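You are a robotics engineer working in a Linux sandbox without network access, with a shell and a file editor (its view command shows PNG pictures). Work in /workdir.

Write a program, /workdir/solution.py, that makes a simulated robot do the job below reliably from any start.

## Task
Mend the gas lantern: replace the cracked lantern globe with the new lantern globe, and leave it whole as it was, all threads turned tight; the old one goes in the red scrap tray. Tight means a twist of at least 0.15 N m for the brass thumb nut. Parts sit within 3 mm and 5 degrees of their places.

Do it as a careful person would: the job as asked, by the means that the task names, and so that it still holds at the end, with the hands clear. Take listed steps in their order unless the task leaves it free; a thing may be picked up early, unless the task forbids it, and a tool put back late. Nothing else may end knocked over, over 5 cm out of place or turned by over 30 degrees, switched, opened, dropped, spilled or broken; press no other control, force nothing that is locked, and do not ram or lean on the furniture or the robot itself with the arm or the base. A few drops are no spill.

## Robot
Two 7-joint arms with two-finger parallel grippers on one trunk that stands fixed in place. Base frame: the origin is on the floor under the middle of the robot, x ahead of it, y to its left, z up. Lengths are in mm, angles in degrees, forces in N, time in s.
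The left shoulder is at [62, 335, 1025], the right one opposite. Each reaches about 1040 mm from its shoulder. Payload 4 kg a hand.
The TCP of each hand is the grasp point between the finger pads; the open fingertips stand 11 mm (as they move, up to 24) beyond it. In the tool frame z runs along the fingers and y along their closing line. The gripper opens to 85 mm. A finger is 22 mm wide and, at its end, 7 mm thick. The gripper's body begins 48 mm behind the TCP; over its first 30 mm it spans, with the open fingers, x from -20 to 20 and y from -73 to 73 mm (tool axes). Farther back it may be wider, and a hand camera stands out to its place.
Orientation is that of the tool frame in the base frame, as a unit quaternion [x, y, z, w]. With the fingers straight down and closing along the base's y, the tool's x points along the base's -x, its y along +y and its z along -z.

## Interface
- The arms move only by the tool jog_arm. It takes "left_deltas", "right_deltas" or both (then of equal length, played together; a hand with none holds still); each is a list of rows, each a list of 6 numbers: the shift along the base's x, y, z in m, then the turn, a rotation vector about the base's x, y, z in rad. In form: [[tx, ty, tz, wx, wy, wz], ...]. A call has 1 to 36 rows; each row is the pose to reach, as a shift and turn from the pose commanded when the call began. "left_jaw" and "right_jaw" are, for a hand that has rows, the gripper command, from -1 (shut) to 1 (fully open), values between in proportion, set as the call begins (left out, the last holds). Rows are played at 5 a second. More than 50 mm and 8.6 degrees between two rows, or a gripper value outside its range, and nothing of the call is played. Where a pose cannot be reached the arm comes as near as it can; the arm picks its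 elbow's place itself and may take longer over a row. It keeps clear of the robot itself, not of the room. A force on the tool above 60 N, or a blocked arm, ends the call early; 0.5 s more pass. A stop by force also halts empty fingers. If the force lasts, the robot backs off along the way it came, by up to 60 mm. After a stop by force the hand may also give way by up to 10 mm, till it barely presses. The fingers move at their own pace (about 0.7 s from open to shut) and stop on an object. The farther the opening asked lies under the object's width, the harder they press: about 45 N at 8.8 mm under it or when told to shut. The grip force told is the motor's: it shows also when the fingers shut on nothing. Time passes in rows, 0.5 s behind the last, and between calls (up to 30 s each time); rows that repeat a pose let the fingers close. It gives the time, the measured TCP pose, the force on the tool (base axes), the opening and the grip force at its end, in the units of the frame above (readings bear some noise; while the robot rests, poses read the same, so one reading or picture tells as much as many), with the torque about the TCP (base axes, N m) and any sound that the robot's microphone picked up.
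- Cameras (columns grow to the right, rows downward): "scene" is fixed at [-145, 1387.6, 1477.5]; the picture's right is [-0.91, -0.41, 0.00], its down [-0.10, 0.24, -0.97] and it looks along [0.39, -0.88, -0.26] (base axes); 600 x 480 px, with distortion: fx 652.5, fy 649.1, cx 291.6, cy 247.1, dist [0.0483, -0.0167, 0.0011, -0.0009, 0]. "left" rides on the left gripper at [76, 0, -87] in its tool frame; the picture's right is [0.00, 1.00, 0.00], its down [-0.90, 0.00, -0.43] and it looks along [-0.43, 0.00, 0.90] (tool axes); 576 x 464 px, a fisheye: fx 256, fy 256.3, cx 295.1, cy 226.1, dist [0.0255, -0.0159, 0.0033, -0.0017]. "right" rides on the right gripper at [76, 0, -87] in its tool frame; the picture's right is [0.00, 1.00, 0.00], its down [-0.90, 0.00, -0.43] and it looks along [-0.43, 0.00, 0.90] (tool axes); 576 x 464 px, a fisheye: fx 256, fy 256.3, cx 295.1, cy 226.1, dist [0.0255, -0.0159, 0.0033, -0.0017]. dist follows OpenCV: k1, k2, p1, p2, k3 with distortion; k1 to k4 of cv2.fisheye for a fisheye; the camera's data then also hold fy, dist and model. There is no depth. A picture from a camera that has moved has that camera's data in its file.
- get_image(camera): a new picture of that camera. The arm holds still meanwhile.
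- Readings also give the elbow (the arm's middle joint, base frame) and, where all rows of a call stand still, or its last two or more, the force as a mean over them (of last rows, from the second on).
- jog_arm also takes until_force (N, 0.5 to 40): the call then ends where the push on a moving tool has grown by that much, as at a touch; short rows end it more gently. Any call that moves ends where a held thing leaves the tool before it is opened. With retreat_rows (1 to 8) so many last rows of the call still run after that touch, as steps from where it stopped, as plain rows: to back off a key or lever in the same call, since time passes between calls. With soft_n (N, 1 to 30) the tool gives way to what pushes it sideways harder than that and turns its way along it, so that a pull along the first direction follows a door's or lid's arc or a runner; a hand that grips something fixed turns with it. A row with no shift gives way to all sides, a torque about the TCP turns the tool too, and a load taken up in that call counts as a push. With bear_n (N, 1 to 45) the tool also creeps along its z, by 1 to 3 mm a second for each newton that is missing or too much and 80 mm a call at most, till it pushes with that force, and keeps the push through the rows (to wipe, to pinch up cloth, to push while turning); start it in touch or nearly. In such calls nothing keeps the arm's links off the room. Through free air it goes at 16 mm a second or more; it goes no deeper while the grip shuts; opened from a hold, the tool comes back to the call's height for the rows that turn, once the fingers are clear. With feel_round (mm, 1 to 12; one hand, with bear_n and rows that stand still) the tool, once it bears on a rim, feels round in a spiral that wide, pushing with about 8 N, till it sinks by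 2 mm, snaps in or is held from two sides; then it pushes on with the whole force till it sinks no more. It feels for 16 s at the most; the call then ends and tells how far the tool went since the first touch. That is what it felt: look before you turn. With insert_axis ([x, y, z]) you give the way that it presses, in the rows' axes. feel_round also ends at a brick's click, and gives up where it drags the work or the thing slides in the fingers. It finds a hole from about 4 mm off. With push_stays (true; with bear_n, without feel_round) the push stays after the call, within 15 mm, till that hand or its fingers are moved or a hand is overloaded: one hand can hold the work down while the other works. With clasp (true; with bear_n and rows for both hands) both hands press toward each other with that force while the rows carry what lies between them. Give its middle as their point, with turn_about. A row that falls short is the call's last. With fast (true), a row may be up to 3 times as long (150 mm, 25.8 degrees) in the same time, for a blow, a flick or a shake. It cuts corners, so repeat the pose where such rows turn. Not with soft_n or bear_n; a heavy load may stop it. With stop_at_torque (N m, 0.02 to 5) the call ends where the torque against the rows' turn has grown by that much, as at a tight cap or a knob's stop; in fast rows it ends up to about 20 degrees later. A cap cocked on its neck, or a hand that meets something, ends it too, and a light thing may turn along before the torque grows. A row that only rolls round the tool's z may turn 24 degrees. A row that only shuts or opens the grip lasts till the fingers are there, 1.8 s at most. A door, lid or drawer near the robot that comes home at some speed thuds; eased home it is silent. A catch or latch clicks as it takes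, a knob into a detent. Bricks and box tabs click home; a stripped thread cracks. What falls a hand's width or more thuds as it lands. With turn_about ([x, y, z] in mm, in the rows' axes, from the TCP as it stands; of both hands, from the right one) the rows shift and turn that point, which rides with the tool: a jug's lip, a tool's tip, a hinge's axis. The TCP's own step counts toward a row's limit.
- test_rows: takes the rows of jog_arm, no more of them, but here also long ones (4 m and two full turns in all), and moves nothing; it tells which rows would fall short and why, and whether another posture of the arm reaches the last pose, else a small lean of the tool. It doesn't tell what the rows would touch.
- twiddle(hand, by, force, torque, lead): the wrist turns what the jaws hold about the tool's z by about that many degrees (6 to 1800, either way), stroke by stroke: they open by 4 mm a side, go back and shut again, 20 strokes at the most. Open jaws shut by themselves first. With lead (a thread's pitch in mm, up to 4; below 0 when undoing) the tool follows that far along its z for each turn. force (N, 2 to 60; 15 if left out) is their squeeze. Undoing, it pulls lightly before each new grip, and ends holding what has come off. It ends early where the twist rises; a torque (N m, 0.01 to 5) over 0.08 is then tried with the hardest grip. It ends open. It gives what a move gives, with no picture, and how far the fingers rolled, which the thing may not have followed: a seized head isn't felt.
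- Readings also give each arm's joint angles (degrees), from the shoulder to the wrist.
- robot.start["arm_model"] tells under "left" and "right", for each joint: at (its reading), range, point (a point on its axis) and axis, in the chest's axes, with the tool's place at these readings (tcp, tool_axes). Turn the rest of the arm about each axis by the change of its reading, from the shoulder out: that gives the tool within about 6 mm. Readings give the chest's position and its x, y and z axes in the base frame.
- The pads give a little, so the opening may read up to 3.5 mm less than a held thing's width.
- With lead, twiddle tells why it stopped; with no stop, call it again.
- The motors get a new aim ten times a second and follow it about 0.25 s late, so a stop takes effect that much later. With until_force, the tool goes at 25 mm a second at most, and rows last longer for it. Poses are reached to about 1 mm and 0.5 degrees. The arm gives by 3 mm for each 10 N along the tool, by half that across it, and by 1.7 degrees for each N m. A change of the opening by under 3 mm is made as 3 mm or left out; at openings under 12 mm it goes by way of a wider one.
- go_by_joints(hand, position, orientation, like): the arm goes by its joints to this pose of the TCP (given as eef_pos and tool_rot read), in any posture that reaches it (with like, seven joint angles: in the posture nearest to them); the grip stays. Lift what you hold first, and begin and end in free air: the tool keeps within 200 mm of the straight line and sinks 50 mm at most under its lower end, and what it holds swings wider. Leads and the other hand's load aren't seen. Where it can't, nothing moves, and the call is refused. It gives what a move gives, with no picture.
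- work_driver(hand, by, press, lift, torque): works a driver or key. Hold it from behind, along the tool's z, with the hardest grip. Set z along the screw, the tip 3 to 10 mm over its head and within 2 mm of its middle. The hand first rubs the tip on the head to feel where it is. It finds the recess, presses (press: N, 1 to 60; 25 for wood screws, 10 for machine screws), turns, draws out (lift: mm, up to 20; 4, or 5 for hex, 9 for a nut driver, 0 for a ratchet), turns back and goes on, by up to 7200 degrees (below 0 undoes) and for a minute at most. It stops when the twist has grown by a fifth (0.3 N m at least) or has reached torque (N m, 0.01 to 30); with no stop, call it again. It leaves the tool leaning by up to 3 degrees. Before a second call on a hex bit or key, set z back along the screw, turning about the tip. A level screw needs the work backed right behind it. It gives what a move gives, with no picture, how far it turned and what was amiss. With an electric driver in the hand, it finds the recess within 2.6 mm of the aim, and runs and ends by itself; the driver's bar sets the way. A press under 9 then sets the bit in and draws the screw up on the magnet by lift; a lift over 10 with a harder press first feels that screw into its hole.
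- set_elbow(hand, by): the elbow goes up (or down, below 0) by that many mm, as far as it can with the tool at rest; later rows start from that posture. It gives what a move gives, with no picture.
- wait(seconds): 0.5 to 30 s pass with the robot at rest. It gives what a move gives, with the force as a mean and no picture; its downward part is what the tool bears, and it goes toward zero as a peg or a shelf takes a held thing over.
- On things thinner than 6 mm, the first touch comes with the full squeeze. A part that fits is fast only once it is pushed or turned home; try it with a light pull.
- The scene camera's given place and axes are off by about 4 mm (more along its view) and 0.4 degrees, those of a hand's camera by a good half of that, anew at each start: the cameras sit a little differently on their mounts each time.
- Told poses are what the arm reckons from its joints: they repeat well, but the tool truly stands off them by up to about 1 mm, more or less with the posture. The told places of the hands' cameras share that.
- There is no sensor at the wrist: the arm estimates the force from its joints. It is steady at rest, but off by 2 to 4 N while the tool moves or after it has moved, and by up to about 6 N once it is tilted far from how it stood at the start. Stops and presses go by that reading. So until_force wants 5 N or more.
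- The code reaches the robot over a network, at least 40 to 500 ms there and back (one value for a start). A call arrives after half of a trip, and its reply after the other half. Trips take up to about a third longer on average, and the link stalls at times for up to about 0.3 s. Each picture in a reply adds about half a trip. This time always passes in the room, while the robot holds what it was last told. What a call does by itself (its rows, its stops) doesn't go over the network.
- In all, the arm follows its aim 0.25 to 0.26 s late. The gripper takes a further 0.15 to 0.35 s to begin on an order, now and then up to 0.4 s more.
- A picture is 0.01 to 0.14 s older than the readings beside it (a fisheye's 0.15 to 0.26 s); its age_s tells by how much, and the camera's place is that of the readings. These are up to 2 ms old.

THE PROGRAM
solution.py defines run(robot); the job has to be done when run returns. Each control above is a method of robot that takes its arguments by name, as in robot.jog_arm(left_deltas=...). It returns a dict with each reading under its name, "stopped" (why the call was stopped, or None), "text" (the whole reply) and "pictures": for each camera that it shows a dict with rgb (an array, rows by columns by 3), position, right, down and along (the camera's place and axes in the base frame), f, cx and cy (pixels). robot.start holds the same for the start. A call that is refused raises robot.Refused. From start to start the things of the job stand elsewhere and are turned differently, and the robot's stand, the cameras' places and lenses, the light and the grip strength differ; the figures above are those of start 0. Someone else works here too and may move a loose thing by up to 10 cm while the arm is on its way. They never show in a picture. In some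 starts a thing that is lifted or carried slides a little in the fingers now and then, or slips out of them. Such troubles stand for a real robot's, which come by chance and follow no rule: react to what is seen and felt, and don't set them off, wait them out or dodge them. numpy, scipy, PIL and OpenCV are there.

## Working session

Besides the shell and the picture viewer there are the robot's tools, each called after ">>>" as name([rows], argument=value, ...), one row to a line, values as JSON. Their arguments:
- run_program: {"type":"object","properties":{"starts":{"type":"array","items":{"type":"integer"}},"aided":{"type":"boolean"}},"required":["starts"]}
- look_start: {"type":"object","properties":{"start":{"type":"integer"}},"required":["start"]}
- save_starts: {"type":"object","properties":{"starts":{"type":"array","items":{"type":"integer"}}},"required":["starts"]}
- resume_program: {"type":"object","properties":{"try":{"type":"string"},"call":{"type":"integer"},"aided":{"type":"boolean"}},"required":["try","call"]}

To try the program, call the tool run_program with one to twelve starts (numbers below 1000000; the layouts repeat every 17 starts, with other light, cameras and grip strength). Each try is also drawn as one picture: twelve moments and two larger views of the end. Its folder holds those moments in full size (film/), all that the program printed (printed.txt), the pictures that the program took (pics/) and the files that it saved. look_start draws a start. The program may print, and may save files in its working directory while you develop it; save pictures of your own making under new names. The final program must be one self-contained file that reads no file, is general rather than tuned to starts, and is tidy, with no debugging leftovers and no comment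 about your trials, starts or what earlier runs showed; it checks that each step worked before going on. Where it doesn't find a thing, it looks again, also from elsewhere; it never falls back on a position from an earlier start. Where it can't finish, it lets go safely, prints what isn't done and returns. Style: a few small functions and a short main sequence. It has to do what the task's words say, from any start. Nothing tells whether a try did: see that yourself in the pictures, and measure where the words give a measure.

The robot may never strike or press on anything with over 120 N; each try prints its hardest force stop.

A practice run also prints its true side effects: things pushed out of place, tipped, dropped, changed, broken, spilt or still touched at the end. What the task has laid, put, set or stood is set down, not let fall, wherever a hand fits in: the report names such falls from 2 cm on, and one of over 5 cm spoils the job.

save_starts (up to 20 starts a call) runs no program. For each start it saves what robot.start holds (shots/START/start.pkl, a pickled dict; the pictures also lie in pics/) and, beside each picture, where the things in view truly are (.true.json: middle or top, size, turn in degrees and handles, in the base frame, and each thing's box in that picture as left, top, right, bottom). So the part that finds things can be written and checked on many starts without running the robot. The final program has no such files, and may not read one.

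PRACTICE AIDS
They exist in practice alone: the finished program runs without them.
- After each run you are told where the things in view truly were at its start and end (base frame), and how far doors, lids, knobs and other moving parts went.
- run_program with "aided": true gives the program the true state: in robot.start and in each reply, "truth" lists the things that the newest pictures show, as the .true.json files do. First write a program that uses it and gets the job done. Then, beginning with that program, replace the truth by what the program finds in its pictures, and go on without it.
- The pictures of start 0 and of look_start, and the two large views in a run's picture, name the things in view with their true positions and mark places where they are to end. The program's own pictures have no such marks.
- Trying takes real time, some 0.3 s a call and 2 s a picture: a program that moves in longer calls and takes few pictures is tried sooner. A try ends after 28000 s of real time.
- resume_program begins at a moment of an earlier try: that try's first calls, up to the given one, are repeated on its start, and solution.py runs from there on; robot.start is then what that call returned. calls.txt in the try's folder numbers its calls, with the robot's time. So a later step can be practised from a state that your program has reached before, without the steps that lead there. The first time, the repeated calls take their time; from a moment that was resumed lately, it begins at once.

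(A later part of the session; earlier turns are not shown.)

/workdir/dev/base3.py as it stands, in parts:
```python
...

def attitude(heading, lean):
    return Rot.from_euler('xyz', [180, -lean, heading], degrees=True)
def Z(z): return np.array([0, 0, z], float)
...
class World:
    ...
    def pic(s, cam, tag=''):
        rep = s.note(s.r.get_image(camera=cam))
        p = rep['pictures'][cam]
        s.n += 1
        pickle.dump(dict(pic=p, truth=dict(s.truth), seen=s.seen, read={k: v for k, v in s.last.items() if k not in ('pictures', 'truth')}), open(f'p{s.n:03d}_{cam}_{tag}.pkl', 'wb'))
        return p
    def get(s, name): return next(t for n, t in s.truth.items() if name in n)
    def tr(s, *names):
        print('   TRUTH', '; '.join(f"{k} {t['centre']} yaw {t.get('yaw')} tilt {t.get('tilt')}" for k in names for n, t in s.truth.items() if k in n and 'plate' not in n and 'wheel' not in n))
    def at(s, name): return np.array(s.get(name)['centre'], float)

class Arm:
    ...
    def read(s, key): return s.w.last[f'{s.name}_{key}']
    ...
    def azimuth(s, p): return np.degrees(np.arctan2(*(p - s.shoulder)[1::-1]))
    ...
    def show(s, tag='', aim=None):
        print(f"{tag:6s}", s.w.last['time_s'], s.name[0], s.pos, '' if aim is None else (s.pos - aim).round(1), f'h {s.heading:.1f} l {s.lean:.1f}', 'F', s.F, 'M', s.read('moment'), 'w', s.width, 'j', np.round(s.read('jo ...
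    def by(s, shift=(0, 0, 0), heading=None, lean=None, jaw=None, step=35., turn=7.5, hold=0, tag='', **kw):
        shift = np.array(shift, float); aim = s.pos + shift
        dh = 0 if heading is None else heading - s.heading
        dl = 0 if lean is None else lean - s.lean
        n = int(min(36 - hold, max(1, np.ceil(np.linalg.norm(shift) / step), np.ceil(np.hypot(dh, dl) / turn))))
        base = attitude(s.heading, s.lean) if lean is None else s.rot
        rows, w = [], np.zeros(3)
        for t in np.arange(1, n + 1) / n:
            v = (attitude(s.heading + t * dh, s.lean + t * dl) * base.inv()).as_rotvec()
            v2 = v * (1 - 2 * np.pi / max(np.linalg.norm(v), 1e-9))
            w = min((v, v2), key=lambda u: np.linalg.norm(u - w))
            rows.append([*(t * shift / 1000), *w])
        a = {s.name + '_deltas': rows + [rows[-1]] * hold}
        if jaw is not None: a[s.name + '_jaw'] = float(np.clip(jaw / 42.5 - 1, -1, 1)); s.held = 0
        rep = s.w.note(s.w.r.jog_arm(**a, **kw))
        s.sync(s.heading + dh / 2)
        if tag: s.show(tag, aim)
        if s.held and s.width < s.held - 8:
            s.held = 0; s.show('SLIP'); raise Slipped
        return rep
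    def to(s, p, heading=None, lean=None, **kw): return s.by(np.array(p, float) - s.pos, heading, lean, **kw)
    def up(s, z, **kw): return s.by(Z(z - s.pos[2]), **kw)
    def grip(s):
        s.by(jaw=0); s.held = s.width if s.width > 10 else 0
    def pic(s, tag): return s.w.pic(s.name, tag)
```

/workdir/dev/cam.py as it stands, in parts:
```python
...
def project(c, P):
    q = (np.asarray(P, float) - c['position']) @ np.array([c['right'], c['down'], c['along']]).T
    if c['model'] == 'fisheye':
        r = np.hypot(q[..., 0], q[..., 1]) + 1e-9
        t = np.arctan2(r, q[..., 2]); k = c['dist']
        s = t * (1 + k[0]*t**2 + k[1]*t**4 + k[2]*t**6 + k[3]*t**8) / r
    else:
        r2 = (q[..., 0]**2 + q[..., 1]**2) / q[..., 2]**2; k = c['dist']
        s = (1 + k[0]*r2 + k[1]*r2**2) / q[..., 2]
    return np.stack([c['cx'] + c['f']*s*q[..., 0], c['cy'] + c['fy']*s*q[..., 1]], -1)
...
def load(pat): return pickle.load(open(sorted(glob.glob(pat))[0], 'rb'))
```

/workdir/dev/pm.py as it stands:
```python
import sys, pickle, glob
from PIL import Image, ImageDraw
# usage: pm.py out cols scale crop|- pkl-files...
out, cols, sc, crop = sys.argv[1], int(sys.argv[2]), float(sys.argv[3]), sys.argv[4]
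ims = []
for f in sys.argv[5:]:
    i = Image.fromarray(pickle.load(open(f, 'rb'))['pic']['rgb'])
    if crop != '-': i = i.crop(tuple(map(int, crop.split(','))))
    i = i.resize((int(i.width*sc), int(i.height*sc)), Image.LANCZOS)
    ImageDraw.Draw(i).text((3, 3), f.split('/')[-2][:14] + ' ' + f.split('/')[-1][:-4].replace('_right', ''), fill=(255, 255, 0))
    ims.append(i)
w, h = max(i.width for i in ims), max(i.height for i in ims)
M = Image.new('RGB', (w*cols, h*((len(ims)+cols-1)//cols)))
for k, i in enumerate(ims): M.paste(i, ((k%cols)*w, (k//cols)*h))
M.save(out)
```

```bash
cd /workdir; python3 - <<'E'
s=open('dev/base3.py').read()
s=s.replace("def attitude","LOG = open('log.txt', 'w'); say = print\ndef print(*a): say(*a, file=LOG, flush=True)\ndef tell(*a): say(*a); print(*a)\ndef attitude",1)
s=s.replace("if s.held and s.width < s.held - 8:","if s.held and (s.width < s.held - 8 or 'left the tool' in rep['text']):")
open('dev/base3.py','w').write(s)
E
cat > dev/e11.py <<'E'

def run(robot):
    w = World(robot); R = Arm(w, 'right'); L = Arm(w, 'left')
    SAFE = 1128; STANDBY = [330, 380, 1200]; HH, HL = 125, -66
    def axis(): return w.at('gas' if any('gas' in n for n in w.truth) else 'nut') * [1, 1, 0]
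    ref = {}
    def check(tag, *names):
        R.pic(tag); R.show(tag); w.tr(*names)
        if R.held:
            o = R.rot.inv().apply(w.at(names[0]) - R.pos).round(1); t = w.get(names[0])['tilt']
            print('   INHAND', names[0], o, 'tilt', t)
            if tag == 'grip': ref['o'] = o
            elif 'o' in ref and np.linalg.norm(o - ref['o']) > 1.8: tell('SLIDE', names[0], tag, w.last['time_s'], o - ref['o'], 'tilt', t); ref['o'] = o
    def look(p, tag, *names, h=None, z=SAFE, lean=0):
        h = R.azimuth(p) if h is None else h
        cam = attitude(h, lean).apply([76, 0, -87])
        R.to([p[0] - cam[0], p[1] - cam[1], z], h, lean); check(tag, *names)
    d = attitude(HH, HL).apply([0, 0, 1])
    def hold():
        A = axis()
        L.to(A + Z(976) - 200 * d + Z(60), HH, -50, jaw=85, tag='hold')
        L.to(A + Z(976) - 60 * d, HH, HL)
        L.to(A + Z(976) - 3 * d, HH, HL, step=15, tag='hold'); print('   elbow', L.read('elbow'))
        L.by(jaw=0, tag='hold')
    def unhold():
        L.by(jaw=85); L.by(-57 * d, step=20)
        L.by(-140 * d + Z(60), HH, -50)
        L.to(STANDBY, HH, -20, tag='away')
    R.to([440, -60, 1150], 0, 0); check('first', 'gas')
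    L.to(STANDBY, -27, 0); L.to(STANDBY, HH, -20, tag='away')
    A = axis(); az = R.azimuth(A)
    look(A + [-20, -170, 0], 'survey', 'new', 'gas', h=0, z=1150)
    look(A + [20, 130, 0], 'survey', 'tray', 'gas', h=45, z=1150, lean=20)
    look(A, 'cal', 'nut', h=az, z=1180)
    A = axis()
    for h in (70, 0, -70): look(A, 'cal', 'nut', h=az + h, z=1105)
    R.to(A + Z(1110), az, 0, jaw=0); R.up(1090, step=3, until_force=5, tag='touch'); R.up(1105, jaw=45)
    hold()
    R.to(A + Z(1105), az + 150, 0); check('cal', 'nut', 'gas')
    for y in (50, -50, -150):
        R.by(heading=az + y, turn=22); check('cal', 'nut')
    R.to(w.at('nut') + Z(19), jaw=40, step=15, tag='at')
    for k in range(10):
        R.grip()
        R.by(Z(.83), az + 150, turn=8.3 if k == 0 else 23)
        if k > 4:
            z = R.pos[2]
            R.by(Z(4), hold=1, tag='pull')
            if R.pos[2] - z > 2.5: break
            R.by(Z(-4))
        R.by(jaw=38); R.by(heading=az - 150, turn=23)
    check('grip', 'nut', 'gas')
    R.by(Z(-4)); R.by(jaw=40); R.up(1105); R.by(heading=az, turn=23); check('loose', 'nut')
    unhold()
    G = w.at('new'); A = axis()
    def spot(taken, r):
        c = [A + [dx, dy, 0] for dx in np.arange(-85 + r, 60 - r, 5.) for dy in np.arange(-335 + r, -140, 5.)]
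        return max(c, key=lambda q: min(np.linalg.norm((q - t)[:2] * [1, .75]) - tr for t, tr in taken))
    def put(p, z, lean, jaw, name):
        R.to([p[0], p[1], SAFE], R.azimuth(p), lean); check('carry', name)
        R.up(z + 20); check('low', name)
        R.up(z - 8, step=3, until_force=5, tag='down')
        R.by(jaw=jaw); R.by(Z(45)); check('put', name); R.up(SAFE)
    def take(name, dz, lean, jaw):
        R.by(jaw=jaw); p0 = w.at(name)
        look(p0, 'far', name, lean=lean); p = w.at(name)
        if np.linalg.norm(p - p0) > 8: tell('MOVED before far', name, p - p0)
        for k in range(3):
            if k or p[2] < 950: R.to([p[0], p[1], SAFE], R.azimuth(p), lean)
            R.to(p + Z(dz + 45 - 15 * (name == 'nut' and p[2] > 1000))); check('near', name)
            q, p = p, w.at(name)
            if np.linalg.norm(q - p) < 8: break
            tell('MOVED before near', name, p - q); R.up(SAFE)
        R.to(p + Z(dz), step=5, until_force=10); R.grip(); check('grip', name)
        if not R.held: tell('MISSED', name, w.at(name) - p); raise Slipped
        R.by(Z(min(60, SAFE - R.pos[2])), step=10); R.up(SAFE); check('held', name)
    def seat(name, z, jaw, lean=0):
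        look(axis(), 'aim', name, 'gas', lean=lean)
        for k in range(2):
            off = (R.pos - w.at(name)) * [1, 1, 0]
            R.to(axis() + off + Z(SAFE if name == 'new' else z + 50 if name == 'hood' else z + 18)); check('over', name, 'gas')
        if name == 'new': R.up(z + 25, step=20, until_force=10); check('over', name, 'gas')
        R.up(z - 8, step=3, until_force=6, tag='down'); check('down', name, 'gas')
        R.by(jaw=jaw); R.up(SAFE); look(axis(), 'seated', name, 'gas')
    def move(name, dz, lean, jaw, place):
        for k in range(3):
            p0 = w.at(name)
            try:
                take(name, dz, lean, jaw); place(); return True
            except Slipped:
                p = R.pos; t = w.last['time_s']
                R.by(jaw=jaw, hold=10); R.up(SAFE)
                for dy in (-100, 100, 0):
                    q = np.array([p[0], min(p[1] + dy, 150), 0]); look(q, 'lost', name, 'gas')
                T = w.get(name)
                tell('SLIP', name, 't', t, 'from', p0, 'tcp', p, '->', T['centre'], 'tilt', T['tilt'], 'yaw', T['yaw'])
                if T['tilt'] > 10: return False
    Hs = spot([(G, 29), (A, 54)], 43); Ns = spot([(G, 29), (A, 54), (Hs, 43)], 20)
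    print('spots', Hs - A, Ns - A, G - A)
    def scrap():
        p0 = w.at('tray'); look(p0, 'tray', 'cracked', 'tray', lean=35)
        if np.linalg.norm(w.at('tray') - p0) > 8: tell('MOVED tray', w.at('tray') - p0)
        put(w.at('tray'), 912, 35, 80, 'cracked'); look(axis(), 'bare', 'gas')
    ok = (move('nut', 19, 0, 45, lambda: put(Ns, 887, 0, 45, 'nut'))
      and move('hood', 25.5, 0, 50, lambda: put(Hs, 897.5, 0, 50, 'hood'))
      and move('cracked', 14, 35, 80, scrap)
      and move('new', 14, 30, 78, lambda: seat('new', 1020, 78, 30))
      and move('hood', 25.5, 0, 50, lambda: seat('hood', 1071.5, 50))
      and move('nut', 19, 0, 45, lambda: seat('nut', 1091, 45)))
    tell('ok', ok)
E
cat dev/base3.py dev/e11.py > solution.py; python3 -m pyflakes solution.py 2>/dev/null; python3 - <<'E'
import json,glob
for s in range(17):
    t={}
    for f in glob.glob(f'/workdir/shots/{s}/pics/*.true.json'):
        for x in json.load(open(f))['things']:
            if 'centre' in x: t[x['name']]=x['centre'][:2]
    print(s,t.get('brass thumb nut'),t.get('new lantern globe'),t.get('red scrap tray'))
E
```

```text
0 [505.0, 0.0] [477.0, -134.0] [596.0, 181.0]
1 [505.0, 50.0] [532.0, -86.0] [532.0, 266.0]
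2 [555.0, 0.0] [557.0, -166.0] [557.0, 232.0]
3 [505.0, 0.0] [474.0, -146.0] [566.0, 223.0]
4 [505.0, -50.0] [501.0, -187.0] None
5 [555.0, -50.0] [554.0, -237.0] [640.0, 184.0]
6 [555.0, -100.0] [560.0, -248.0] [617.0, 120.0]
7 [605.0, -100.0] [579.0, -235.0] None
8 [605.0, -100.0] [618.0, -254.0] None
9 [555.0, -100.0] [545.0, -242.0] [554.0, 128.0]
10 [555.0, -50.0] [556.0, -172.0] [553.0, 190.0]
11 [505.0, -50.0] [527.0, -262.0] [600.0, 179.0]
12 [505.0, -50.0] [508.0, -160.0] [593.0, 121.0]
13 [505.0, -50.0] [497.0, -207.0] [600.0, 125.0]
14 [505.0, 0.0] [526.0, -131.0] [603.0, 183.0]
15 [555.0, 0.0] [543.0, -119.0] [534.0, 160.0]
16 [505.0, -50.0] [476.0, -181.0] [558.0, 159.0]
```

>>> run_program(starts=[5,6,7,8,9,10,11,12], aided=true)

```text
start 5: the program ran to its end; ended at 411 s after 215 calls; force stops 0; side effects: none; picture: runs/012_start5/film.png
truly, at the start (base frame, mm): new lantern globe middle [554.0, -237.0, 894.0], turned -109.0 degrees; lantern hood middle [555.0, -50.0, 1046.0], turned -90.0 degrees; brass thumb nut middle [555.0, -50.0, 1066.0], turned -90.0 degrees; cracked lantern globe middle [555.0, -50.0, 1006.0], turned -90.0 degrees; red scrap tray top [640.0, 184.0, 864.0], turned -84.0 degrees; purple gas lantern middle [555.0, -50.0, 964.0], turned -90.0 degrees; red scrap tray middle [640.0, 184.0, 872.0], turned -84.0 degrees
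truly, at the end (base frame, mm): new lantern globe middle [553.0, -54.0, 1006.0], turned -86.0 degrees; lantern hood middle [553.0, -53.0, 1046.0], turned -82.0 degrees; brass thumb nut middle [553.0, -53.0, 1072.0], turned 142.0 degrees; cracked lantern globe middle [641.0, 183.0, 898.0], turned -79.0 degrees; red scrap tray top [640.0, 184.0, 864.0], turned -84.0 degrees; purple gas lantern middle [553.0, -53.0, 964.0], turned -91.0 degrees; lantern leaflet middle [744.0, -180.0, 993.0], turned -90.0 degrees; red scrap tray middle [640.0, 184.0, 872.0], turned -84.0 degrees; roti press handle middle [890.0, -140.0, 1017.0], turned to -0.0 degrees (shut 0.0, open 80.0); green lime middle [819.0, 61.0, 880.0], turned 108.0 degrees
truly, parts that move: roti press handle turns from 0 (shut) to 80 (open) degrees: -0 at the start, -0 to -0 on the way, -0 at the end; pressure lamp air pump slides from 0 (shut) to 35 (open) mm: -0 at the start, -0 to -0 on the way, -0 at the end; pressure lamp spark button slides from 0 (shut) to 4 (open) mm: -0 at the start, -0 to -0 on the way, -0 at the end; pressure lamp fuel valve turns from 0 (shut) to 120 (open) degrees: 0 at the start, 0 to 0 on the way, 0 at the end; coconut press plate slides from 0 (shut) to 122 (open) mm: 0 at the start, 0 to 0 on the way, 0 at the end; coconut press screw wheel turns from 0 (shut) to 360 (open) degrees: 0 at the start, 0 to 0 on the way, 0 at the end
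SLIDE new over 324.5 [-0.6 -0.3 -2.2] tilt 1
SLIDE new over 326.1 [-1.   0.6  1.5] tilt 1
ok True

start 6: the program ran to its end; ended at 402 s after 215 calls; force stops 0; side effects: none; picture: runs/012_start6/film.png
truly, at the start (base frame, mm): new lantern globe middle [560.0, -248.0, 894.0], turned -122.0 degrees; lantern hood middle [555.0, -100.0, 1046.0], turned -90.0 degrees; brass thumb nut middle [555.0, -100.0, 1066.0], turned -90.0 degrees; cracked lantern globe middle [555.0, -100.0, 1006.0], turned -90.0 degrees; red scrap tray top [617.0, 120.0, 864.0], turned -127.0 degrees; purple gas lantern middle [555.0, -100.0, 964.0], turned -90.0 degrees; lantern leaflet middle [733.0, -234.0, 993.0], turned -88.0 degrees; red scrap tray middle [617.0, 120.0, 872.0], turned -127.0 degrees
truly, at the end (base frame, mm): new lantern globe middle [556.0, -99.0, 1006.0], turned -108.0 degrees; lantern hood middle [556.0, -99.0, 1046.0], turned -88.0 degrees; brass thumb nut middle [555.0, -99.0, 1072.0], turned 138.0 degrees; cracked lantern globe middle [616.0, 122.0, 898.0], turned -75.0 degrees; red scrap tray top [617.0, 120.0, 864.0], turned -127.0 degrees; purple gas lantern middle [555.0, -99.0, 964.0], turned -90.0 degrees; lantern leaflet middle [733.0, -234.0, 993.0], turned -88.0 degrees; red scrap tray middle [617.0, 120.0, 872.0], turned -127.0 degrees; roti press handle middle [890.0, -190.0, 1017.0], turned to -0.0 degrees (shut 0.0, open 80.0); green lime middle [819.0, 11.0, 880.0], turned 108.0 degrees; green lime middle [799.0, 66.0, 880.0], turned 108.0 degrees
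truly, parts that move: roti press handle turns from 0 (shut) to 80 (open) degrees: -0 at the start, -0 to -0 on the way, -0 at the end; pressure lamp air pump slides from 0 (shut) to 35 (open) mm: -0 at the start, -0 to -0 on the way, -0 at the end; pressure lamp spark button slides from 0 (shut) to 4 (open) mm: -0 at the start, -0 to -0 on the way, -0 at the end; pressure lamp fuel valve turns from 0 (shut) to 120 (open) degrees: 0 at the start, 0 to 0 on the way, 0 at the end; coconut press plate slides from 0 (shut) to 122 (open) mm: 0 at the start, 0 to 0 on the way, 0 at the end
SLIDE cracked low 282.4 [-2.2  0.2  2. ] tilt 0
ok True

start 7: the program ran to its end; ended at 342 s after 215 calls; force stops 0; side effects: none; picture: runs/012_start7/film.png
truly, at the start (base frame, mm): new lantern globe middle [579.0, -235.0, 894.0], turned 31.0 degrees; lantern hood middle [605.0, -100.0, 1046.0], turned -90.0 degrees; brass thumb nut middle [605.0, -100.0, 1066.0], turned -90.0 degrees; cracked lantern globe middle [605.0, -100.0, 1006.0], turned -90.0 degrees; red scrap tray top [651.0, 92.0, 864.0], turned -89.0 degrees; purple gas lantern middle [605.0, -100.0, 964.0], turned -90.0 degrees
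truly, at the end (base frame, mm): new lantern globe middle [604.0, -99.0, 1006.0], turned 41.0 degrees; lantern hood middle [604.0, -99.0, 1046.0], turned -89.0 degrees; brass thumb nut middle [604.0, -99.0, 1072.0], turned 136.0 degrees; cracked lantern globe middle [650.0, 92.0, 898.0], turned -73.0 degrees; red scrap tray top [651.0, 92.0, 864.0], turned -89.0 degrees; purple gas lantern middle [604.0, -99.0, 965.0], turned -90.0 degrees; lantern leaflet middle [794.0, -230.0, 993.0], turned -90.0 degrees; red scrap tray middle [651.0, 92.0, 872.0], turned -89.0 degrees; roti press handle middle [940.0, -190.0, 1017.0], turned to -0.0 degrees (shut 0.0, open 80.0); green lime middle [869.0, 11.0, 880.0], turned 108.0 degrees; green lime middle [849.0, 66.0, 880.0], turned 108.0 degrees
truly, parts that move: roti press handle turns from 0 (shut) to 80 (open) degrees: -0 at the start, -0 to -0 on the way, -0 at the end; pressure lamp air pump slides from 0 (shut) to 35 (open) mm: -0 at the start, -0 to -0 on the way, -0 at the end; pressure lamp spark button slides from 0 (shut) to 4 (open) mm: -0 at the start, -0 to -0 on the way, -0 at the end; pressure lamp fuel valve turns from 0 (shut) to 120 (open) degrees: 0 at the start, 0 to 0 on the way, 0 at the end; coconut press plate slides from 0 (shut) to 122 (open) mm: 0 at the start, 0 to 0 on the way, 0 at the end; coconut press screw wheel turns from 0 (shut) to 360 (open) degrees: 0 at the start, 0 to 0 on the way, 0 at the end
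SLIDE cracked low 247.0 [-1.5  0.1 -1.3] tilt 0
SLIDE hood aim 305.6 [1.2 0.  6.2] tilt 0
ok True

start 8: the program ran to its end; ended at 358 s after 233 calls; force stops 0; side effects: none; picture: runs/012_start8/film.png
truly, at the start (base frame, mm): new lantern globe middle [618.0, -254.0, 894.0], turned -83.0 degrees; lantern hood middle [605.0, -100.0, 1046.0], turned -90.0 degrees; brass thumb nut middle [605.0, -100.0, 1066.0], turned -90.0 degrees; cracked lantern globe middle [605.0, -100.0, 1006.0], turned -90.0 degrees; red scrap tray top [655.0, 98.0, 864.0], turned -61.0 degrees
truly, at the end (base frame, mm): new lantern globe middle [605.0, -101.0, 1006.0], turned -68.0 degrees; lantern hood middle [605.0, -101.0, 1046.0], turned -89.0 degrees; brass thumb nut middle [605.0, -101.0, 1072.0], turned 136.0 degrees; cracked lantern globe middle [654.0, 98.0, 898.0], turned -78.0 degrees; red scrap tray top [655.0, 98.0, 864.0], turned -61.0 degrees; purple gas lantern middle [605.0, -101.0, 965.0], turned -91.0 degrees; lantern leaflet middle [783.0, -234.0, 993.0], turned -89.0 degrees; red scrap tray middle [655.0, 98.0, 872.0], turned -61.0 degrees; roti press handle middle [940.0, -190.0, 1017.0], turned to -0.0 degrees (shut 0.0, open 80.0); green lime middle [869.0, 11.0, 880.0], turned 108.0 degrees; green lime middle [849.0, 66.0, 880.0], turned 108.0 degrees
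truly, parts that move: roti press handle turns from 0 (shut) to 80 (open) degrees: -0 at the start, -0 to -0 on the way, -0 at the end; pressure lamp spark button slides from 0 (shut) to 4 (open) mm: -0 at the start, -0 to -0 on the way, -0 at the end; pressure lamp air pump slides from 0 (shut) to 35 (open) mm: -0 at the start, -0 to -0 on the way, -0 at the end; pressure lamp fuel valve turns from 0 (shut) to 120 (open) degrees: 0 at the start, 0 to 0 on the way, 0 at the end; coconut press plate slides from 0 (shut) to 122 (open) mm: 0 at the start, 0 to 0 on the way, 0 at the end; coconut press screw wheel turns from 0 (shut) to 360 (open) degrees: 0 at the start, 0 to 0 on the way, 0 at the end
SLIDE hood carry 217.6 [-0.3  0.8  7.5] tilt 0
SLIDE hood low 219.8 [-0.7 -1.3 -1.1] tilt 0
SLIP hood t 296.2 from [ 561. -392.  872.] tcp [ 561.1 -392.2  958.8] -> [562.0, -387.0, 872.0] tilt 0 yaw -123.0
ok True

start 9: the program ran to its end; ended at 349 s after 215 calls; force stops 0; side effects: none; picture: runs/012_start9/film.png
truly, at the start (base frame, mm): new lantern globe middle [545.0, -242.0, 894.0], turned -13.0 degrees; lantern hood middle [555.0, -100.0, 1046.0], turned -90.0 degrees; brass thumb nut middle [555.0, -100.0, 1066.0], turned -90.0 degrees; cracked lantern globe middle [555.0, -100.0, 1006.0], turned -90.0 degrees; red scrap tray top [554.0, 128.0, 864.0], turned -109.0 degrees; purple gas lantern middle [555.0, -100.0, 964.0], turned -90.0 degrees; red scrap tray middle [554.0, 128.0, 872.0], turned -109.0 degrees
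truly, at the end (base frame, mm): new lantern globe middle [556.0, -99.0, 1006.0], turned 2.0 degrees; lantern hood middle [556.0, -100.0, 1046.0], turned -87.0 degrees; brass thumb nut middle [556.0, -99.0, 1072.0], turned 148.0 degrees; cracked lantern globe middle [554.0, 129.0, 898.0], turned -71.0 degrees; red scrap tray top [554.0, 128.0, 864.0], turned -109.0 degrees; purple gas lantern middle [556.0, -99.0, 964.0], turned -90.0 degrees; lantern leaflet middle [744.0, -230.0, 993.0], turned -90.0 degrees; red scrap tray middle [554.0, 128.0, 872.0], turned -109.0 degrees; roti press handle middle [890.0, -190.0, 1017.0], turned to -0.0 degrees (shut 0.0, open 80.0); green lime middle [819.0, 11.0, 880.0], turned 108.0 degrees; green lime middle [799.0, 66.0, 880.0], turned 108.0 degrees
truly, parts that move: roti press handle turns from 0 (shut) to 80 (open) degrees: -0 at the start, -0 to -0 on the way, -0 at the end; pressure lamp air pump slides from 0 (shut) to 35 (open) mm: -0 at the start, -0 to -0 on the way, -0 at the end; pressure lamp spark button slides from 0 (shut) to 4 (open) mm: -0 at the start, -0 to -0 on the way, -0 at the end; pressure lamp fuel valve turns from 0 (shut) to 120 (open) degrees: 0 at the start, 0 to 0 on the way, 0 at the end; coconut press plate slides from 0 (shut) to 122 (open) mm: 0 at the start, 0 to 0 on the way, 0 at the end
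SLIDE hood low 224.3 [-0.2  0.2  7.4] tilt 0
ok True

start 10: the program ran to its end; ended at 326 s after 184 calls; force stops 2, the hardest at 90 N; side effects: gl nut on the floor; gl base was pushed out of place; picture: runs/012_start10/film.png
truly, at the start (base frame, mm): new lantern globe middle [556.0, -172.0, 894.0], turned 67.0 degrees; lantern hood middle [555.0, -50.0, 1046.0], turned -90.0 degrees; brass thumb nut middle [555.0, -50.0, 1066.0], turned -90.0 degrees; cracked lantern globe middle [555.0, -50.0, 1006.0], turned -90.0 degrees; red scrap tray top [553.0, 190.0, 864.0], turned -78.0 degrees; purple gas lantern middle [555.0, -50.0, 964.0], turned -90.0 degrees; red scrap tray middle [553.0, 190.0, 872.0], turned -78.0 degrees
truly, at the end (base frame, mm): new lantern globe middle [592.0, -266.0, 1006.0], turned 27.0 degrees; lantern hood middle [489.0, -455.0, 872.0], turned 63.0 degrees; cracked lantern globe middle [552.0, 190.0, 898.0], turned -60.0 degrees; red scrap tray top [553.0, 190.0, 864.0], turned -78.0 degrees; pressure lamp middle [517.0, -651.0, 1051.0], turned 0.0 degrees; purple gas lantern middle [592.0, -266.0, 965.0], turned -114.0 degrees; pressure lamp air pump middle [605.0, -645.0, 1024.0], slid to -0.0 (shut 0.0, open 35.0); pressure lamp spark button middle [436.0, -666.0, 944.0], slid to -0.0 (shut 0.0, open 4.0); pressure lamp fuel valve middle [500.0, -706.0, 970.0], turned to 0.0 degrees (shut 0.0, open 120.0); lantern leaflet middle [745.0, -179.0, 993.0], turned -90.0 degrees; red scrap tray middle [553.0, 190.0, 872.0], turned -78.0 degrees
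truly, parts that move: roti press handle turns from 0 (shut) to 80 (open) degrees: -0 at the start, -0 to -0 on the way, -0 at the end; pressure lamp air pump slides from 0 (shut) to 35 (open) mm: -0 at the start, -0 to -0 on the way, -0 at the end; pressure lamp spark button slides from 0 (shut) to 4 (open) mm: -0 at the start, -0 to -0 on the way, -0 at the end; pressure lamp fuel valve turns from 0 (shut) to 120 (open) degrees: 0 at the start, 0 to 0 on the way, 0 at the end; coconut press plate slides from 0 (shut) to 122 (open) mm: 0 at the start, 0 to 0 on the way, 0 at the end
SLIDE nut low 207.1 [ 0.1 -0.3 -9.2] tilt 0
MISSED hood [ -8. -30.   2.]
SLIP hood t 312.9 from [ 498. -422.  872.] tcp [ 498.1 -421.7  904.7] -> [489.0, -455.0, 872.0] tilt 180 yaw 63.0
ok False

start 11: the program ran to its end; ended at 325 s after 215 calls; force stops 0; side effects: none; picture: runs/012_start11/film.png
truly, at the start (base frame, mm): new lantern globe middle [527.0, -262.0, 894.0], turned -146.0 degrees; lantern hood middle [505.0, -50.0, 1046.0], turned -90.0 degrees; brass thumb nut middle [505.0, -50.0, 1066.0], turned -90.0 degrees; cracked lantern globe middle [505.0, -50.0, 1006.0], turned -90.0 degrees; red scrap tray top [600.0, 179.0, 864.0], turned -99.0 degrees; purple gas lantern middle [505.0, -50.0, 964.0], turned -90.0 degrees; red scrap tray middle [600.0, 179.0, 872.0], turned -99.0 degrees; lantern leaflet middle [690.0, -187.0, 993.0], turned -92.0 degrees
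truly, at the end (base frame, mm): new lantern globe middle [504.0, -48.0, 1006.0], turned -121.0 degrees; lantern hood middle [504.0, -49.0, 1046.0], turned -79.0 degrees; brass thumb nut middle [503.0, -48.0, 1072.0], turned 145.0 degrees; cracked lantern globe middle [600.0, 178.0, 898.0], turned -79.0 degrees; red scrap tray top [600.0, 179.0, 864.0], turned -99.0 degrees; purple gas lantern middle [503.0, -48.0, 964.0], turned -90.0 degrees; lantern leaflet middle [690.0, -187.0, 993.0], turned -92.0 degrees; red scrap tray middle [600.0, 179.0, 872.0], turned -99.0 degrees; roti press handle middle [840.0, -140.0, 1017.0], turned to -0.0 degrees (shut 0.0, open 80.0); green lime middle [769.0, 61.0, 880.0], turned 108.0 degrees; green lime middle [749.0, 116.0, 880.0], turned 108.0 degrees
truly, parts that move: roti press handle turns from 0 (shut) to 80 (open) degrees: -0 at the start, -0 to -0 on the way, -0 at the end; pressure lamp air pump slides from 0 (shut) to 35 (open) mm: -0 at the start, -0 to -0 on the way, -0 at the end; pressure lamp spark button slides from 0 (shut) to 4 (open) mm: -0 at the start, -0 to -0 on the way, -0 at the end; pressure lamp fuel valve turns from 0 (shut) to 120 (open) degrees: 0 at the start, 0 to 0 on the way, 0 at the end; coconut press plate slides from 0 (shut) to 122 (open) mm: 0 at the start, 0 to 0 on the way, 0 at the end; coconut press screw wheel turns from 0 (shut) to 360 (open) degrees: 0 at the start, 0 to 0 on the way, 0 at the end
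ok True

start 12: the program ran to its end; ended at 355 s after 219 calls; force stops 0; side effects: none; picture: runs/012_start12/film.png
truly, at the start (base frame, mm): new lantern globe middle [508.0, -160.0, 894.0], turned -101.0 degrees; lantern hood middle [505.0, -50.0, 1046.0], turned -90.0 degrees; brass thumb nut middle [505.0, -50.0, 1066.0], turned -90.0 degrees; cracked lantern globe middle [505.0, -50.0, 1006.0], turned -90.0 degrees; red scrap tray top [593.0, 121.0, 864.0], turned -85.0 degrees; purple gas lantern middle [505.0, -50.0, 964.0], turned -90.0 degrees; red scrap tray middle [593.0, 121.0, 872.0], turned -85.0 degrees; lantern leaflet middle [694.0, -180.0, 993.0], turned -90.0 degrees
truly, at the end (base frame, mm): new lantern globe middle [505.0, -50.0, 1006.0], turned -90.0 degrees; lantern hood middle [505.0, -50.0, 1046.0], turned -88.0 degrees; brass thumb nut middle [505.0, -50.0, 1072.0], turned 146.0 degrees; cracked lantern globe middle [594.0, 120.0, 898.0], turned -83.0 degrees; red scrap tray top [593.0, 121.0, 864.0], turned -85.0 degrees; purple gas lantern middle [505.0, -50.0, 965.0], turned -91.0 degrees; lantern leaflet middle [694.0, -180.0, 993.0], turned -90.0 degrees; red scrap tray middle [593.0, 121.0, 872.0], turned -85.0 degrees; roti press handle middle [840.0, -140.0, 1017.0], turned to -0.0 degrees (shut 0.0, open 80.0); green lime middle [769.0, 61.0, 880.0], turned 108.0 degrees; green lime middle [749.0, 116.0, 880.0], turned 108.0 degrees
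truly, parts that move: roti press handle turns from 0 (shut) to 80 (open) degrees: -0 at the start, -0 to -0 on the way, -0 at the end; pressure lamp air pump slides from 0 (shut) to 35 (open) mm: -0 at the start, -0 to -0 on the way, -0 at the end; pressure lamp spark button slides from 0 (shut) to 4 (open) mm: -0 at the start, -0 to -0 on the way, -0 at the end; pressure lamp fuel valve turns from 0 (shut) to 120 (open) degrees: 0 at the start, 0 to 0 on the way, 0 at the end; coconut press plate slides from 0 (shut) to 122 (open) mm: 0 at the start, 0 to 0 on the way, 0 at the end; coconut press screw wheel turns from 0 (shut) to 360 (open) degrees: 0 at the start, 0 to 0 on the way, 0 at the end
MOVED before near nut [-10.  65.   0.]
ok True
```

```bash
cd /workdir; cat > dev/lg.py <<'E'
import re,sys
t=open(sys.argv[1]).read().split('\n'); a,b=float(sys.argv[2]),float(sys.argv[3]); on=a<=0
for l in t:
    m=re.match(r'\S*\s+(\d+\.\d) [lr] ',l)
    if m: on=a<=float(m.group(1))<=b
    if on: print(re.sub(r' +',' ',re.sub(r' M \[.*?\]','',l) if len(sys.argv)<5 else l)[:230].replace('.0,',',').replace('.0]',']'))
E
python3 dev/lg.py runs/012_start10/log.txt 190 232; grep -n "TEXT" runs/012_start*/log.txt | cut -c1-260
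```

```text
away 191.6 l [ 329.5 380.5 1200.6] [-0.5 0.5 0.6] h 125.1 l -20.1 F [-3.2 0.9 -1.9] w 85.1 j [-10 -9 19 90 -17 97 -99] 
spots [ -42. -292. 0.] [ 35. -220. 0.] [ 4. -121. 894.]
far 194.0 r [ 486.4 -89.2 1127.4] h 30.3 l 0.0 F [-0.2 0.8 -1. ] w 44.8 j [ 43 25 24 60 -10 96 9] 
 TRUTH nut [552, -51, 1072] yaw 148.0 tilt 0
near 195.6 r [ 552.7 -50.7 1121.7] h 30.3 l -0.1 F [ 1. -1. 0.] w 45.1 j [ 37 39 23 38 -15 105 8] 
 TRUTH nut [552, -51, 1072] yaw 148.0 tilt 0
grip 199.4 r [ 551.7 -51.6 1091.3] h 30.2 l -0.1 F [ 1.4 -1.7 0.8] w 25.9 j [ 38 38 23 46 -14 98 8] 
 TRUTH nut [551, -51, 1072] yaw 143.0 tilt 0
 INHAND nut [-0.3 -0.9 19.3] tilt 0
held 202.1 r [ 552.1 -50.9 1128.1] h 30.3 l -0.1 F [-0.3 0.5 -9.4] w 25.9 j [ 37 39 22 36 -14 106 7] 
 TRUTH nut [552, -50, 1109] yaw 143.0 tilt 0
 INHAND nut [ 0.4 -0.8 19.1] tilt 0
carry 205.3 r [ 586.5 -270.6 1128. ] h 6.8 l -0.0 F [ 0. -0.1 -7.5] w 25.9 j [ 19 32 29 49 -15 101 10] 
 TRUTH nut [587, -270, 1109] yaw 119.0 tilt 0
 INHAND nut [ 0.6 -0.7 19. ] tilt 0
 TEXT stopped in row 5 (right hand): the force on the tool passed its limit at 90 N (the readings are from after the stop); the commanded pose is now the measured one
low 207.1 r [ 588.9 -271.2 1082.1] h 7.1 l 2.8 F [-2.5 -0.5 -2.1] w 25.5 j [ 22 30 30 62 -15 88 11] STOP
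 TRUTH nut [589, -270, 1072] yaw 120.0 tilt 0
 INHAND nut [-0.2 -1.2 10.1] tilt 0
SLIDE nut low 207.1 [ 0.1 -0.3 -9.2] tilt 0
down 208.6 r [ 588.3 -272.1 1081.8] [ -0.6 -0.9 202.8] h 7.1 l 2.6 F [-0.1 -0.3 -5.6] w 25.5 j [ 22 30 30 62 -15 88 11] STOP
put 211.7 r [ 588.8 -273.1 1126.9] h 7.0 l 2.9 F [ 0.3 -0.2 -0.5] w 45.5 j [ 20 30 29 54 -15 96 10] 
 TRUTH nut [588, -271, 1072] yaw 120.0 tilt 0
far 215.5 r [ 512.9 -279.4 1128.2] h 7.0 l 0.1 F [-0.8 1.1 -1.6] w 50.3 j [ 25 20 29 68 -10 94 9] 
 TRUTH hood [589, -271, 1046] yaw -114.0 tilt 0
near 217.1 r [ 589.6 -271.4 1117. ] h 7.0 l -0.2 F [-0.8 -0.4 -0.7] w 50.3 j [ 19 33 28 51 -15 100 10] 
 TRUTH hood [589, -271, 1046] yaw -114.0 tilt 0
grip 222.1 r [ 589.4 -271.1 1071.2] h 7.0 l -0.1 F [ 0.4 0.5 -0.3] w 28.9 j [ 21 32 30 60 -15 91 11] 
 TRUTH hood [589, -270, 1046] yaw -113.0 tilt 0
 INHAND hood [-0.2 -1.2 25.2] tilt 0
held 225.2 r [ 588.5 -271.1 1127.5] h 7.0 l -0.1 F [-1.5 -0.3 -2.1] w 27.8 j [ 19 33 29 49 -16 102 10] 
 TRUTH hood [588, -270, 1102] yaw -106.0 tilt 1
 INHAND hood [-0.3 -1.2 25.5] tilt 1
carry 227.1 r [ 510.4 -343. 1128. ] h -1.0 l 0.2 F [ 0.4 -0.4 -1.2] w 27.8 j [ 19 20 32 70 -10 93 10] 
 TRUTH hood [510, -342, 1102] yaw -114.0 tilt 1
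 INHAND hood [-0.5 -0.9 26. ] tilt 1
 TEXT stopped in row 7 (right hand): the force on the tool passed its limit at 74 N (the readings are from after the stop); the commanded pose is now the measured one
low 229.7 r [ 515.4 -344.7 961.9] h -0.6 l 2.4 F [-1.4 1.1 2.9] w 28.1 j [ 16 24 29 95 -16 63 17] STOP
 TRUTH hood [516, -342, 938] yaw -113.0 tilt 6
 INHAND hood [-0.4 -1.6 24. ] tilt 6
down 231.2 r [ 516. -344.7 961.8] [ 0.6 0. 72.3] h -0.6 l 2.3 F [-1.6 -1.2 1.3] w 28.1 j [ 16 24 29 95 -16 63 17] STOP
runs/012_start10/log.txt:53:   TEXT stopped in row 5 (right hand): the force on the tool passed its limit at 90 N (the readings are from after the stop); the commanded pose is now the measured one
runs/012_start10/log.txt:74:   TEXT stopped in row 7 (right hand): the force on the tool passed its limit at 74 N (the readings are from after the stop); the commanded pose is now the measured one
runs/012_start10/log.txt:81:   TEXT heard: thud, thud
runs/012_start8/log.txt:139:   TEXT stopped in row 6 (right hand): the held thing left the tool; the commanded pose is now the measured one
```

View /workdir/runs/012_start10/film.png

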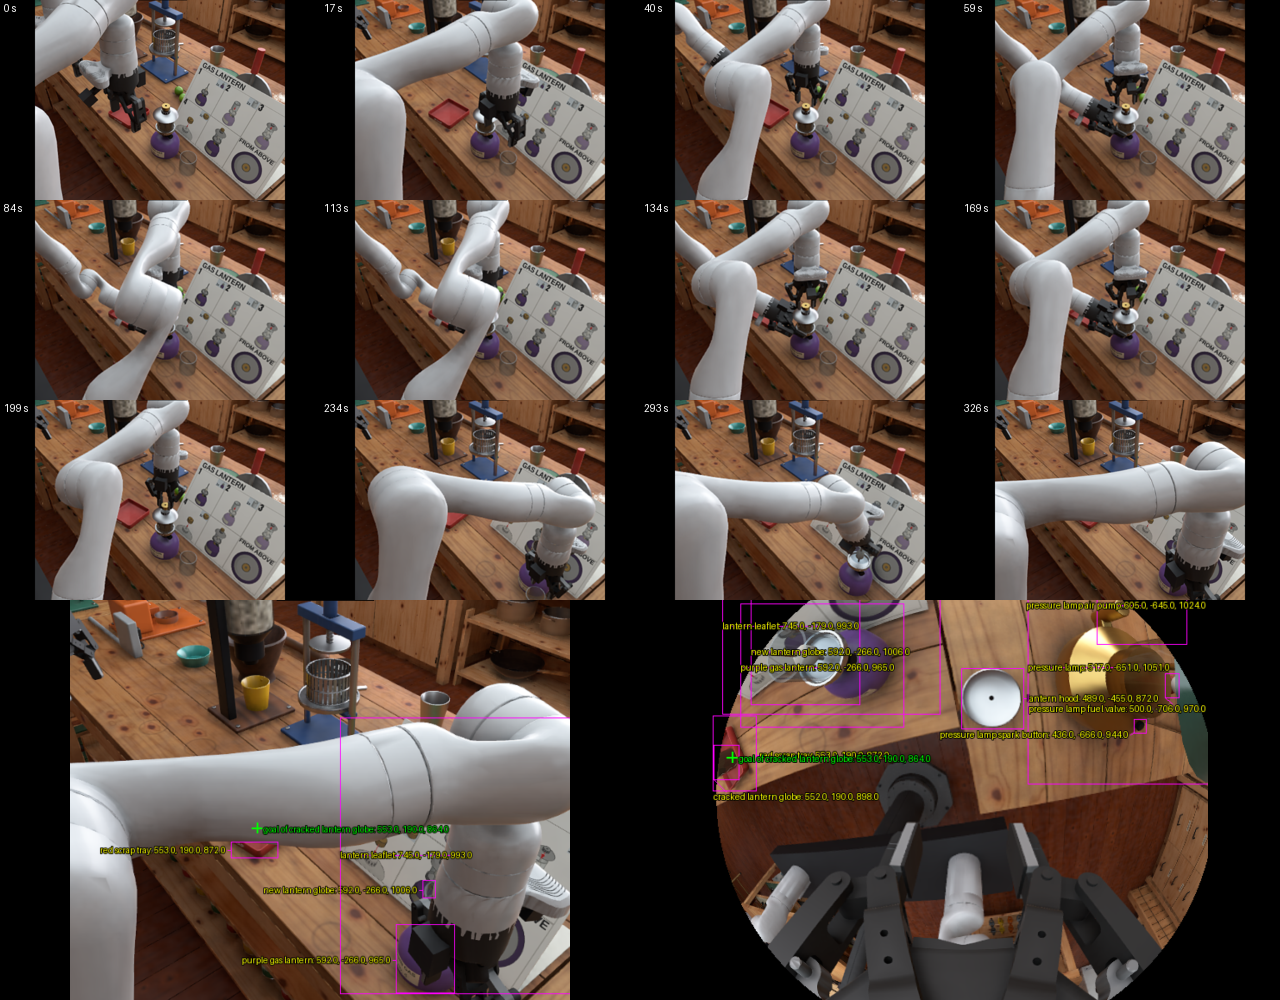

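```bash
cd /workdir; R=runs/012_start7; ls $R | grep pkl | sed 's/_right//; s/.pkl//' | tr '\n' ' '; python3 dev/pm.py tmp/a.png 4 .8 - $R/p001* $R/p002* $R/p003* $R/p004* $R/p006* $R/p008* $R/p*_bare* $R/p*_aim* $R/p*_tray*  $(ls $R/p*_seated* | head -1)
```

```text
p001_first p002_survey p003_survey p004_cal p005_cal p006_cal p007_cal p008_cal p009_cal p010_cal p011_cal p012_grip p013_loose p014_far p015_near p016_grip p017_held p018_carry p019_low p020_put p021_far p022_near p023_grip p024_held p025_carry p026_low p027_put p028_far p029_near p030_grip p031_held p032_tray p033_carry p034_low p035_put p036_bare p037_far p038_near p039_grip p040_held p041_aim p042_over p043_over p044_over p045_down p046_seated p047_far p048_near p049_grip p050_held p051_aim p052_over p053_over p054_down p055_seated p056_far p057_near p058_grip p059_held p060_aim p061_over p062_over p063_down p064_seated 
```

View /workdir/tmp/a.png

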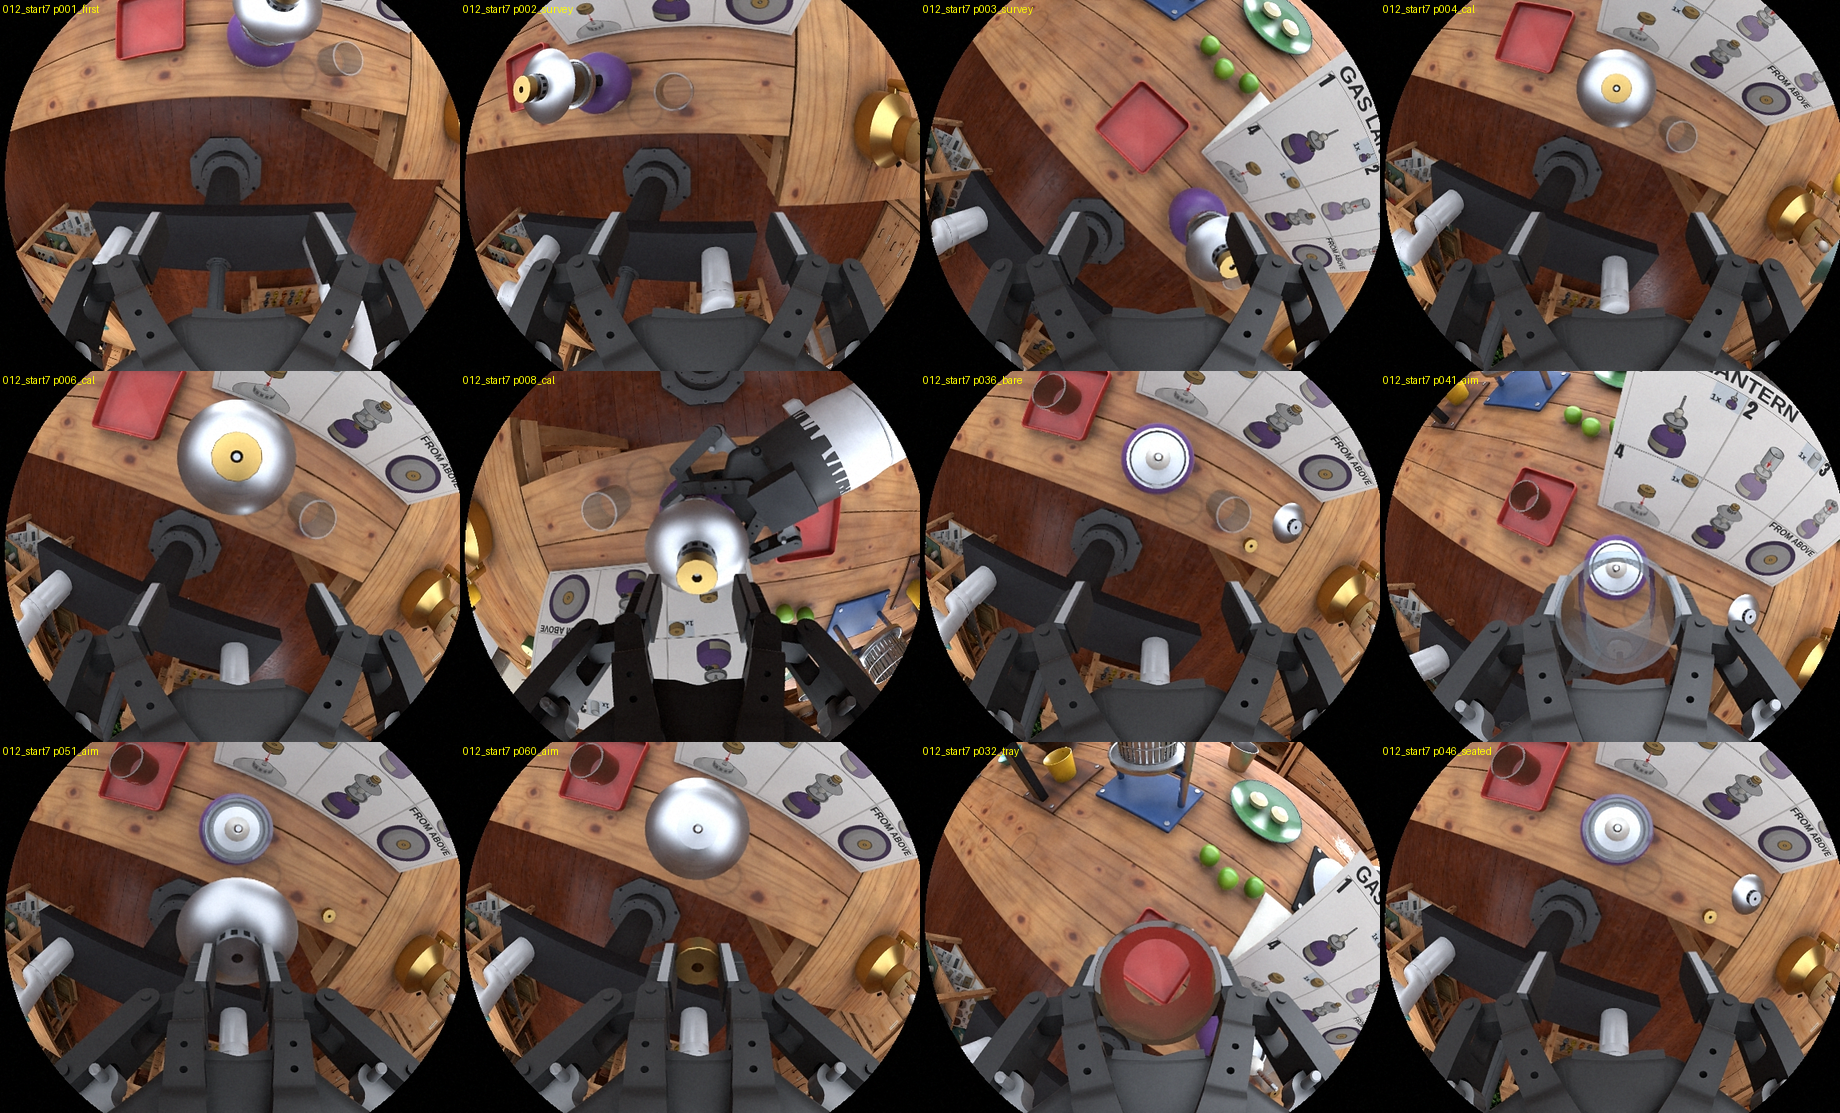

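```bash
cd /workdir; cat > dev/data.py <<'E'
import glob, pickle, re, numpy as np
from scipy.spatial.transform import Rotation as Rot
def runs(pats=('011_start2','012_*')):
    return sorted(d for p in pats for d in glob.glob('/workdir/runs/'+p) if 'start10' not in d or '012' not in d)
def pics(run, tag=None):
    out=[]
    for f in sorted(glob.glob(run+'/p*.pkl')):
        t=f[:-4].split('_')[-1]
        if tag is None or t in tag.split():
            d=pickle.load(open(f,'rb')); d['tag']=t; d['name']=run.split('/')[-1]+'/'+f.split('/')[-1][:4]+t
            d['tcp']=np.array(d['read']['right_eef_pos']); d['rot']=Rot.from_quat(d['read']['right_tool_rot']); d['w']=d['read']['right_width']
            d['T']={k:next((t for n,t in d['truth'].items() if k in n and 'plate' not in n),None) for k in ('nut','hood','new','cracked','gas','tray')}
            d['T']['nut']=d['truth'].get('brass thumb nut')
            d['at']={k:np.array(t['centre']) for k,t in d['T'].items() if t}
            out.append(d)
    return out
def grid(ims, cols, out='/workdir/tmp/a.png'):
    import cv2
    h=max(i.shape[0] for i in ims); w=max(i.shape[1] for i in ims)
    M=np.zeros((h*((len(ims)+cols-1)//cols),w*cols,3),np.uint8)
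    for k,i in enumerate(ims):
        if i.ndim==2: i=np.dstack([i]*3)
        M[k//cols*h:k//cols*h+i.shape[0],k%cols*w:k%cols*w+i.shape[1]]=i
    cv2.imwrite(out,M[...,::-1])
E
cd dev; python3 - <<'E'
from data import *; from cam import *
ims=[]
for r in runs():
    P=pics(r)
    aims=[d for d in P if d['tag']=='aim']; cal=[d for d in P if d['tag']=='cal']; bare=[d for d in P if d['tag']=='bare']
    def patch(d,p,half=22):
        uv=project(d['pic'],p); rng=np.linalg.norm(p-d['pic']['position']); s=half*256/rng
        M=np.array([[110/s,0,110-uv[0]*110/s],[0,110/s,110-uv[1]*110/s]])
        return cv2.warpAffine(d['pic']['rgb'],M,(220,220),flags=cv2.INTER_CUBIC)
    tip=lambda d:d['at']['gas']*[1,1,0]+[0,0,1069]
    ims+=[patch(cal[2],tip(cal[2])),patch(cal[-2],cal[-2]['at']['nut']+[0,0,8]),patch(bare[0],tip(bare[0])),patch(aims[0],tip(aims[0])),patch(aims[2],tip(aims[2])),patch(aims[1],aims[1]['at']['hood']+[0,0,12]),patch(aims[2],aims[2]['at']['nut']+[0,0,8])]
grid(ims,7)
E
```

```text
(no output)
```

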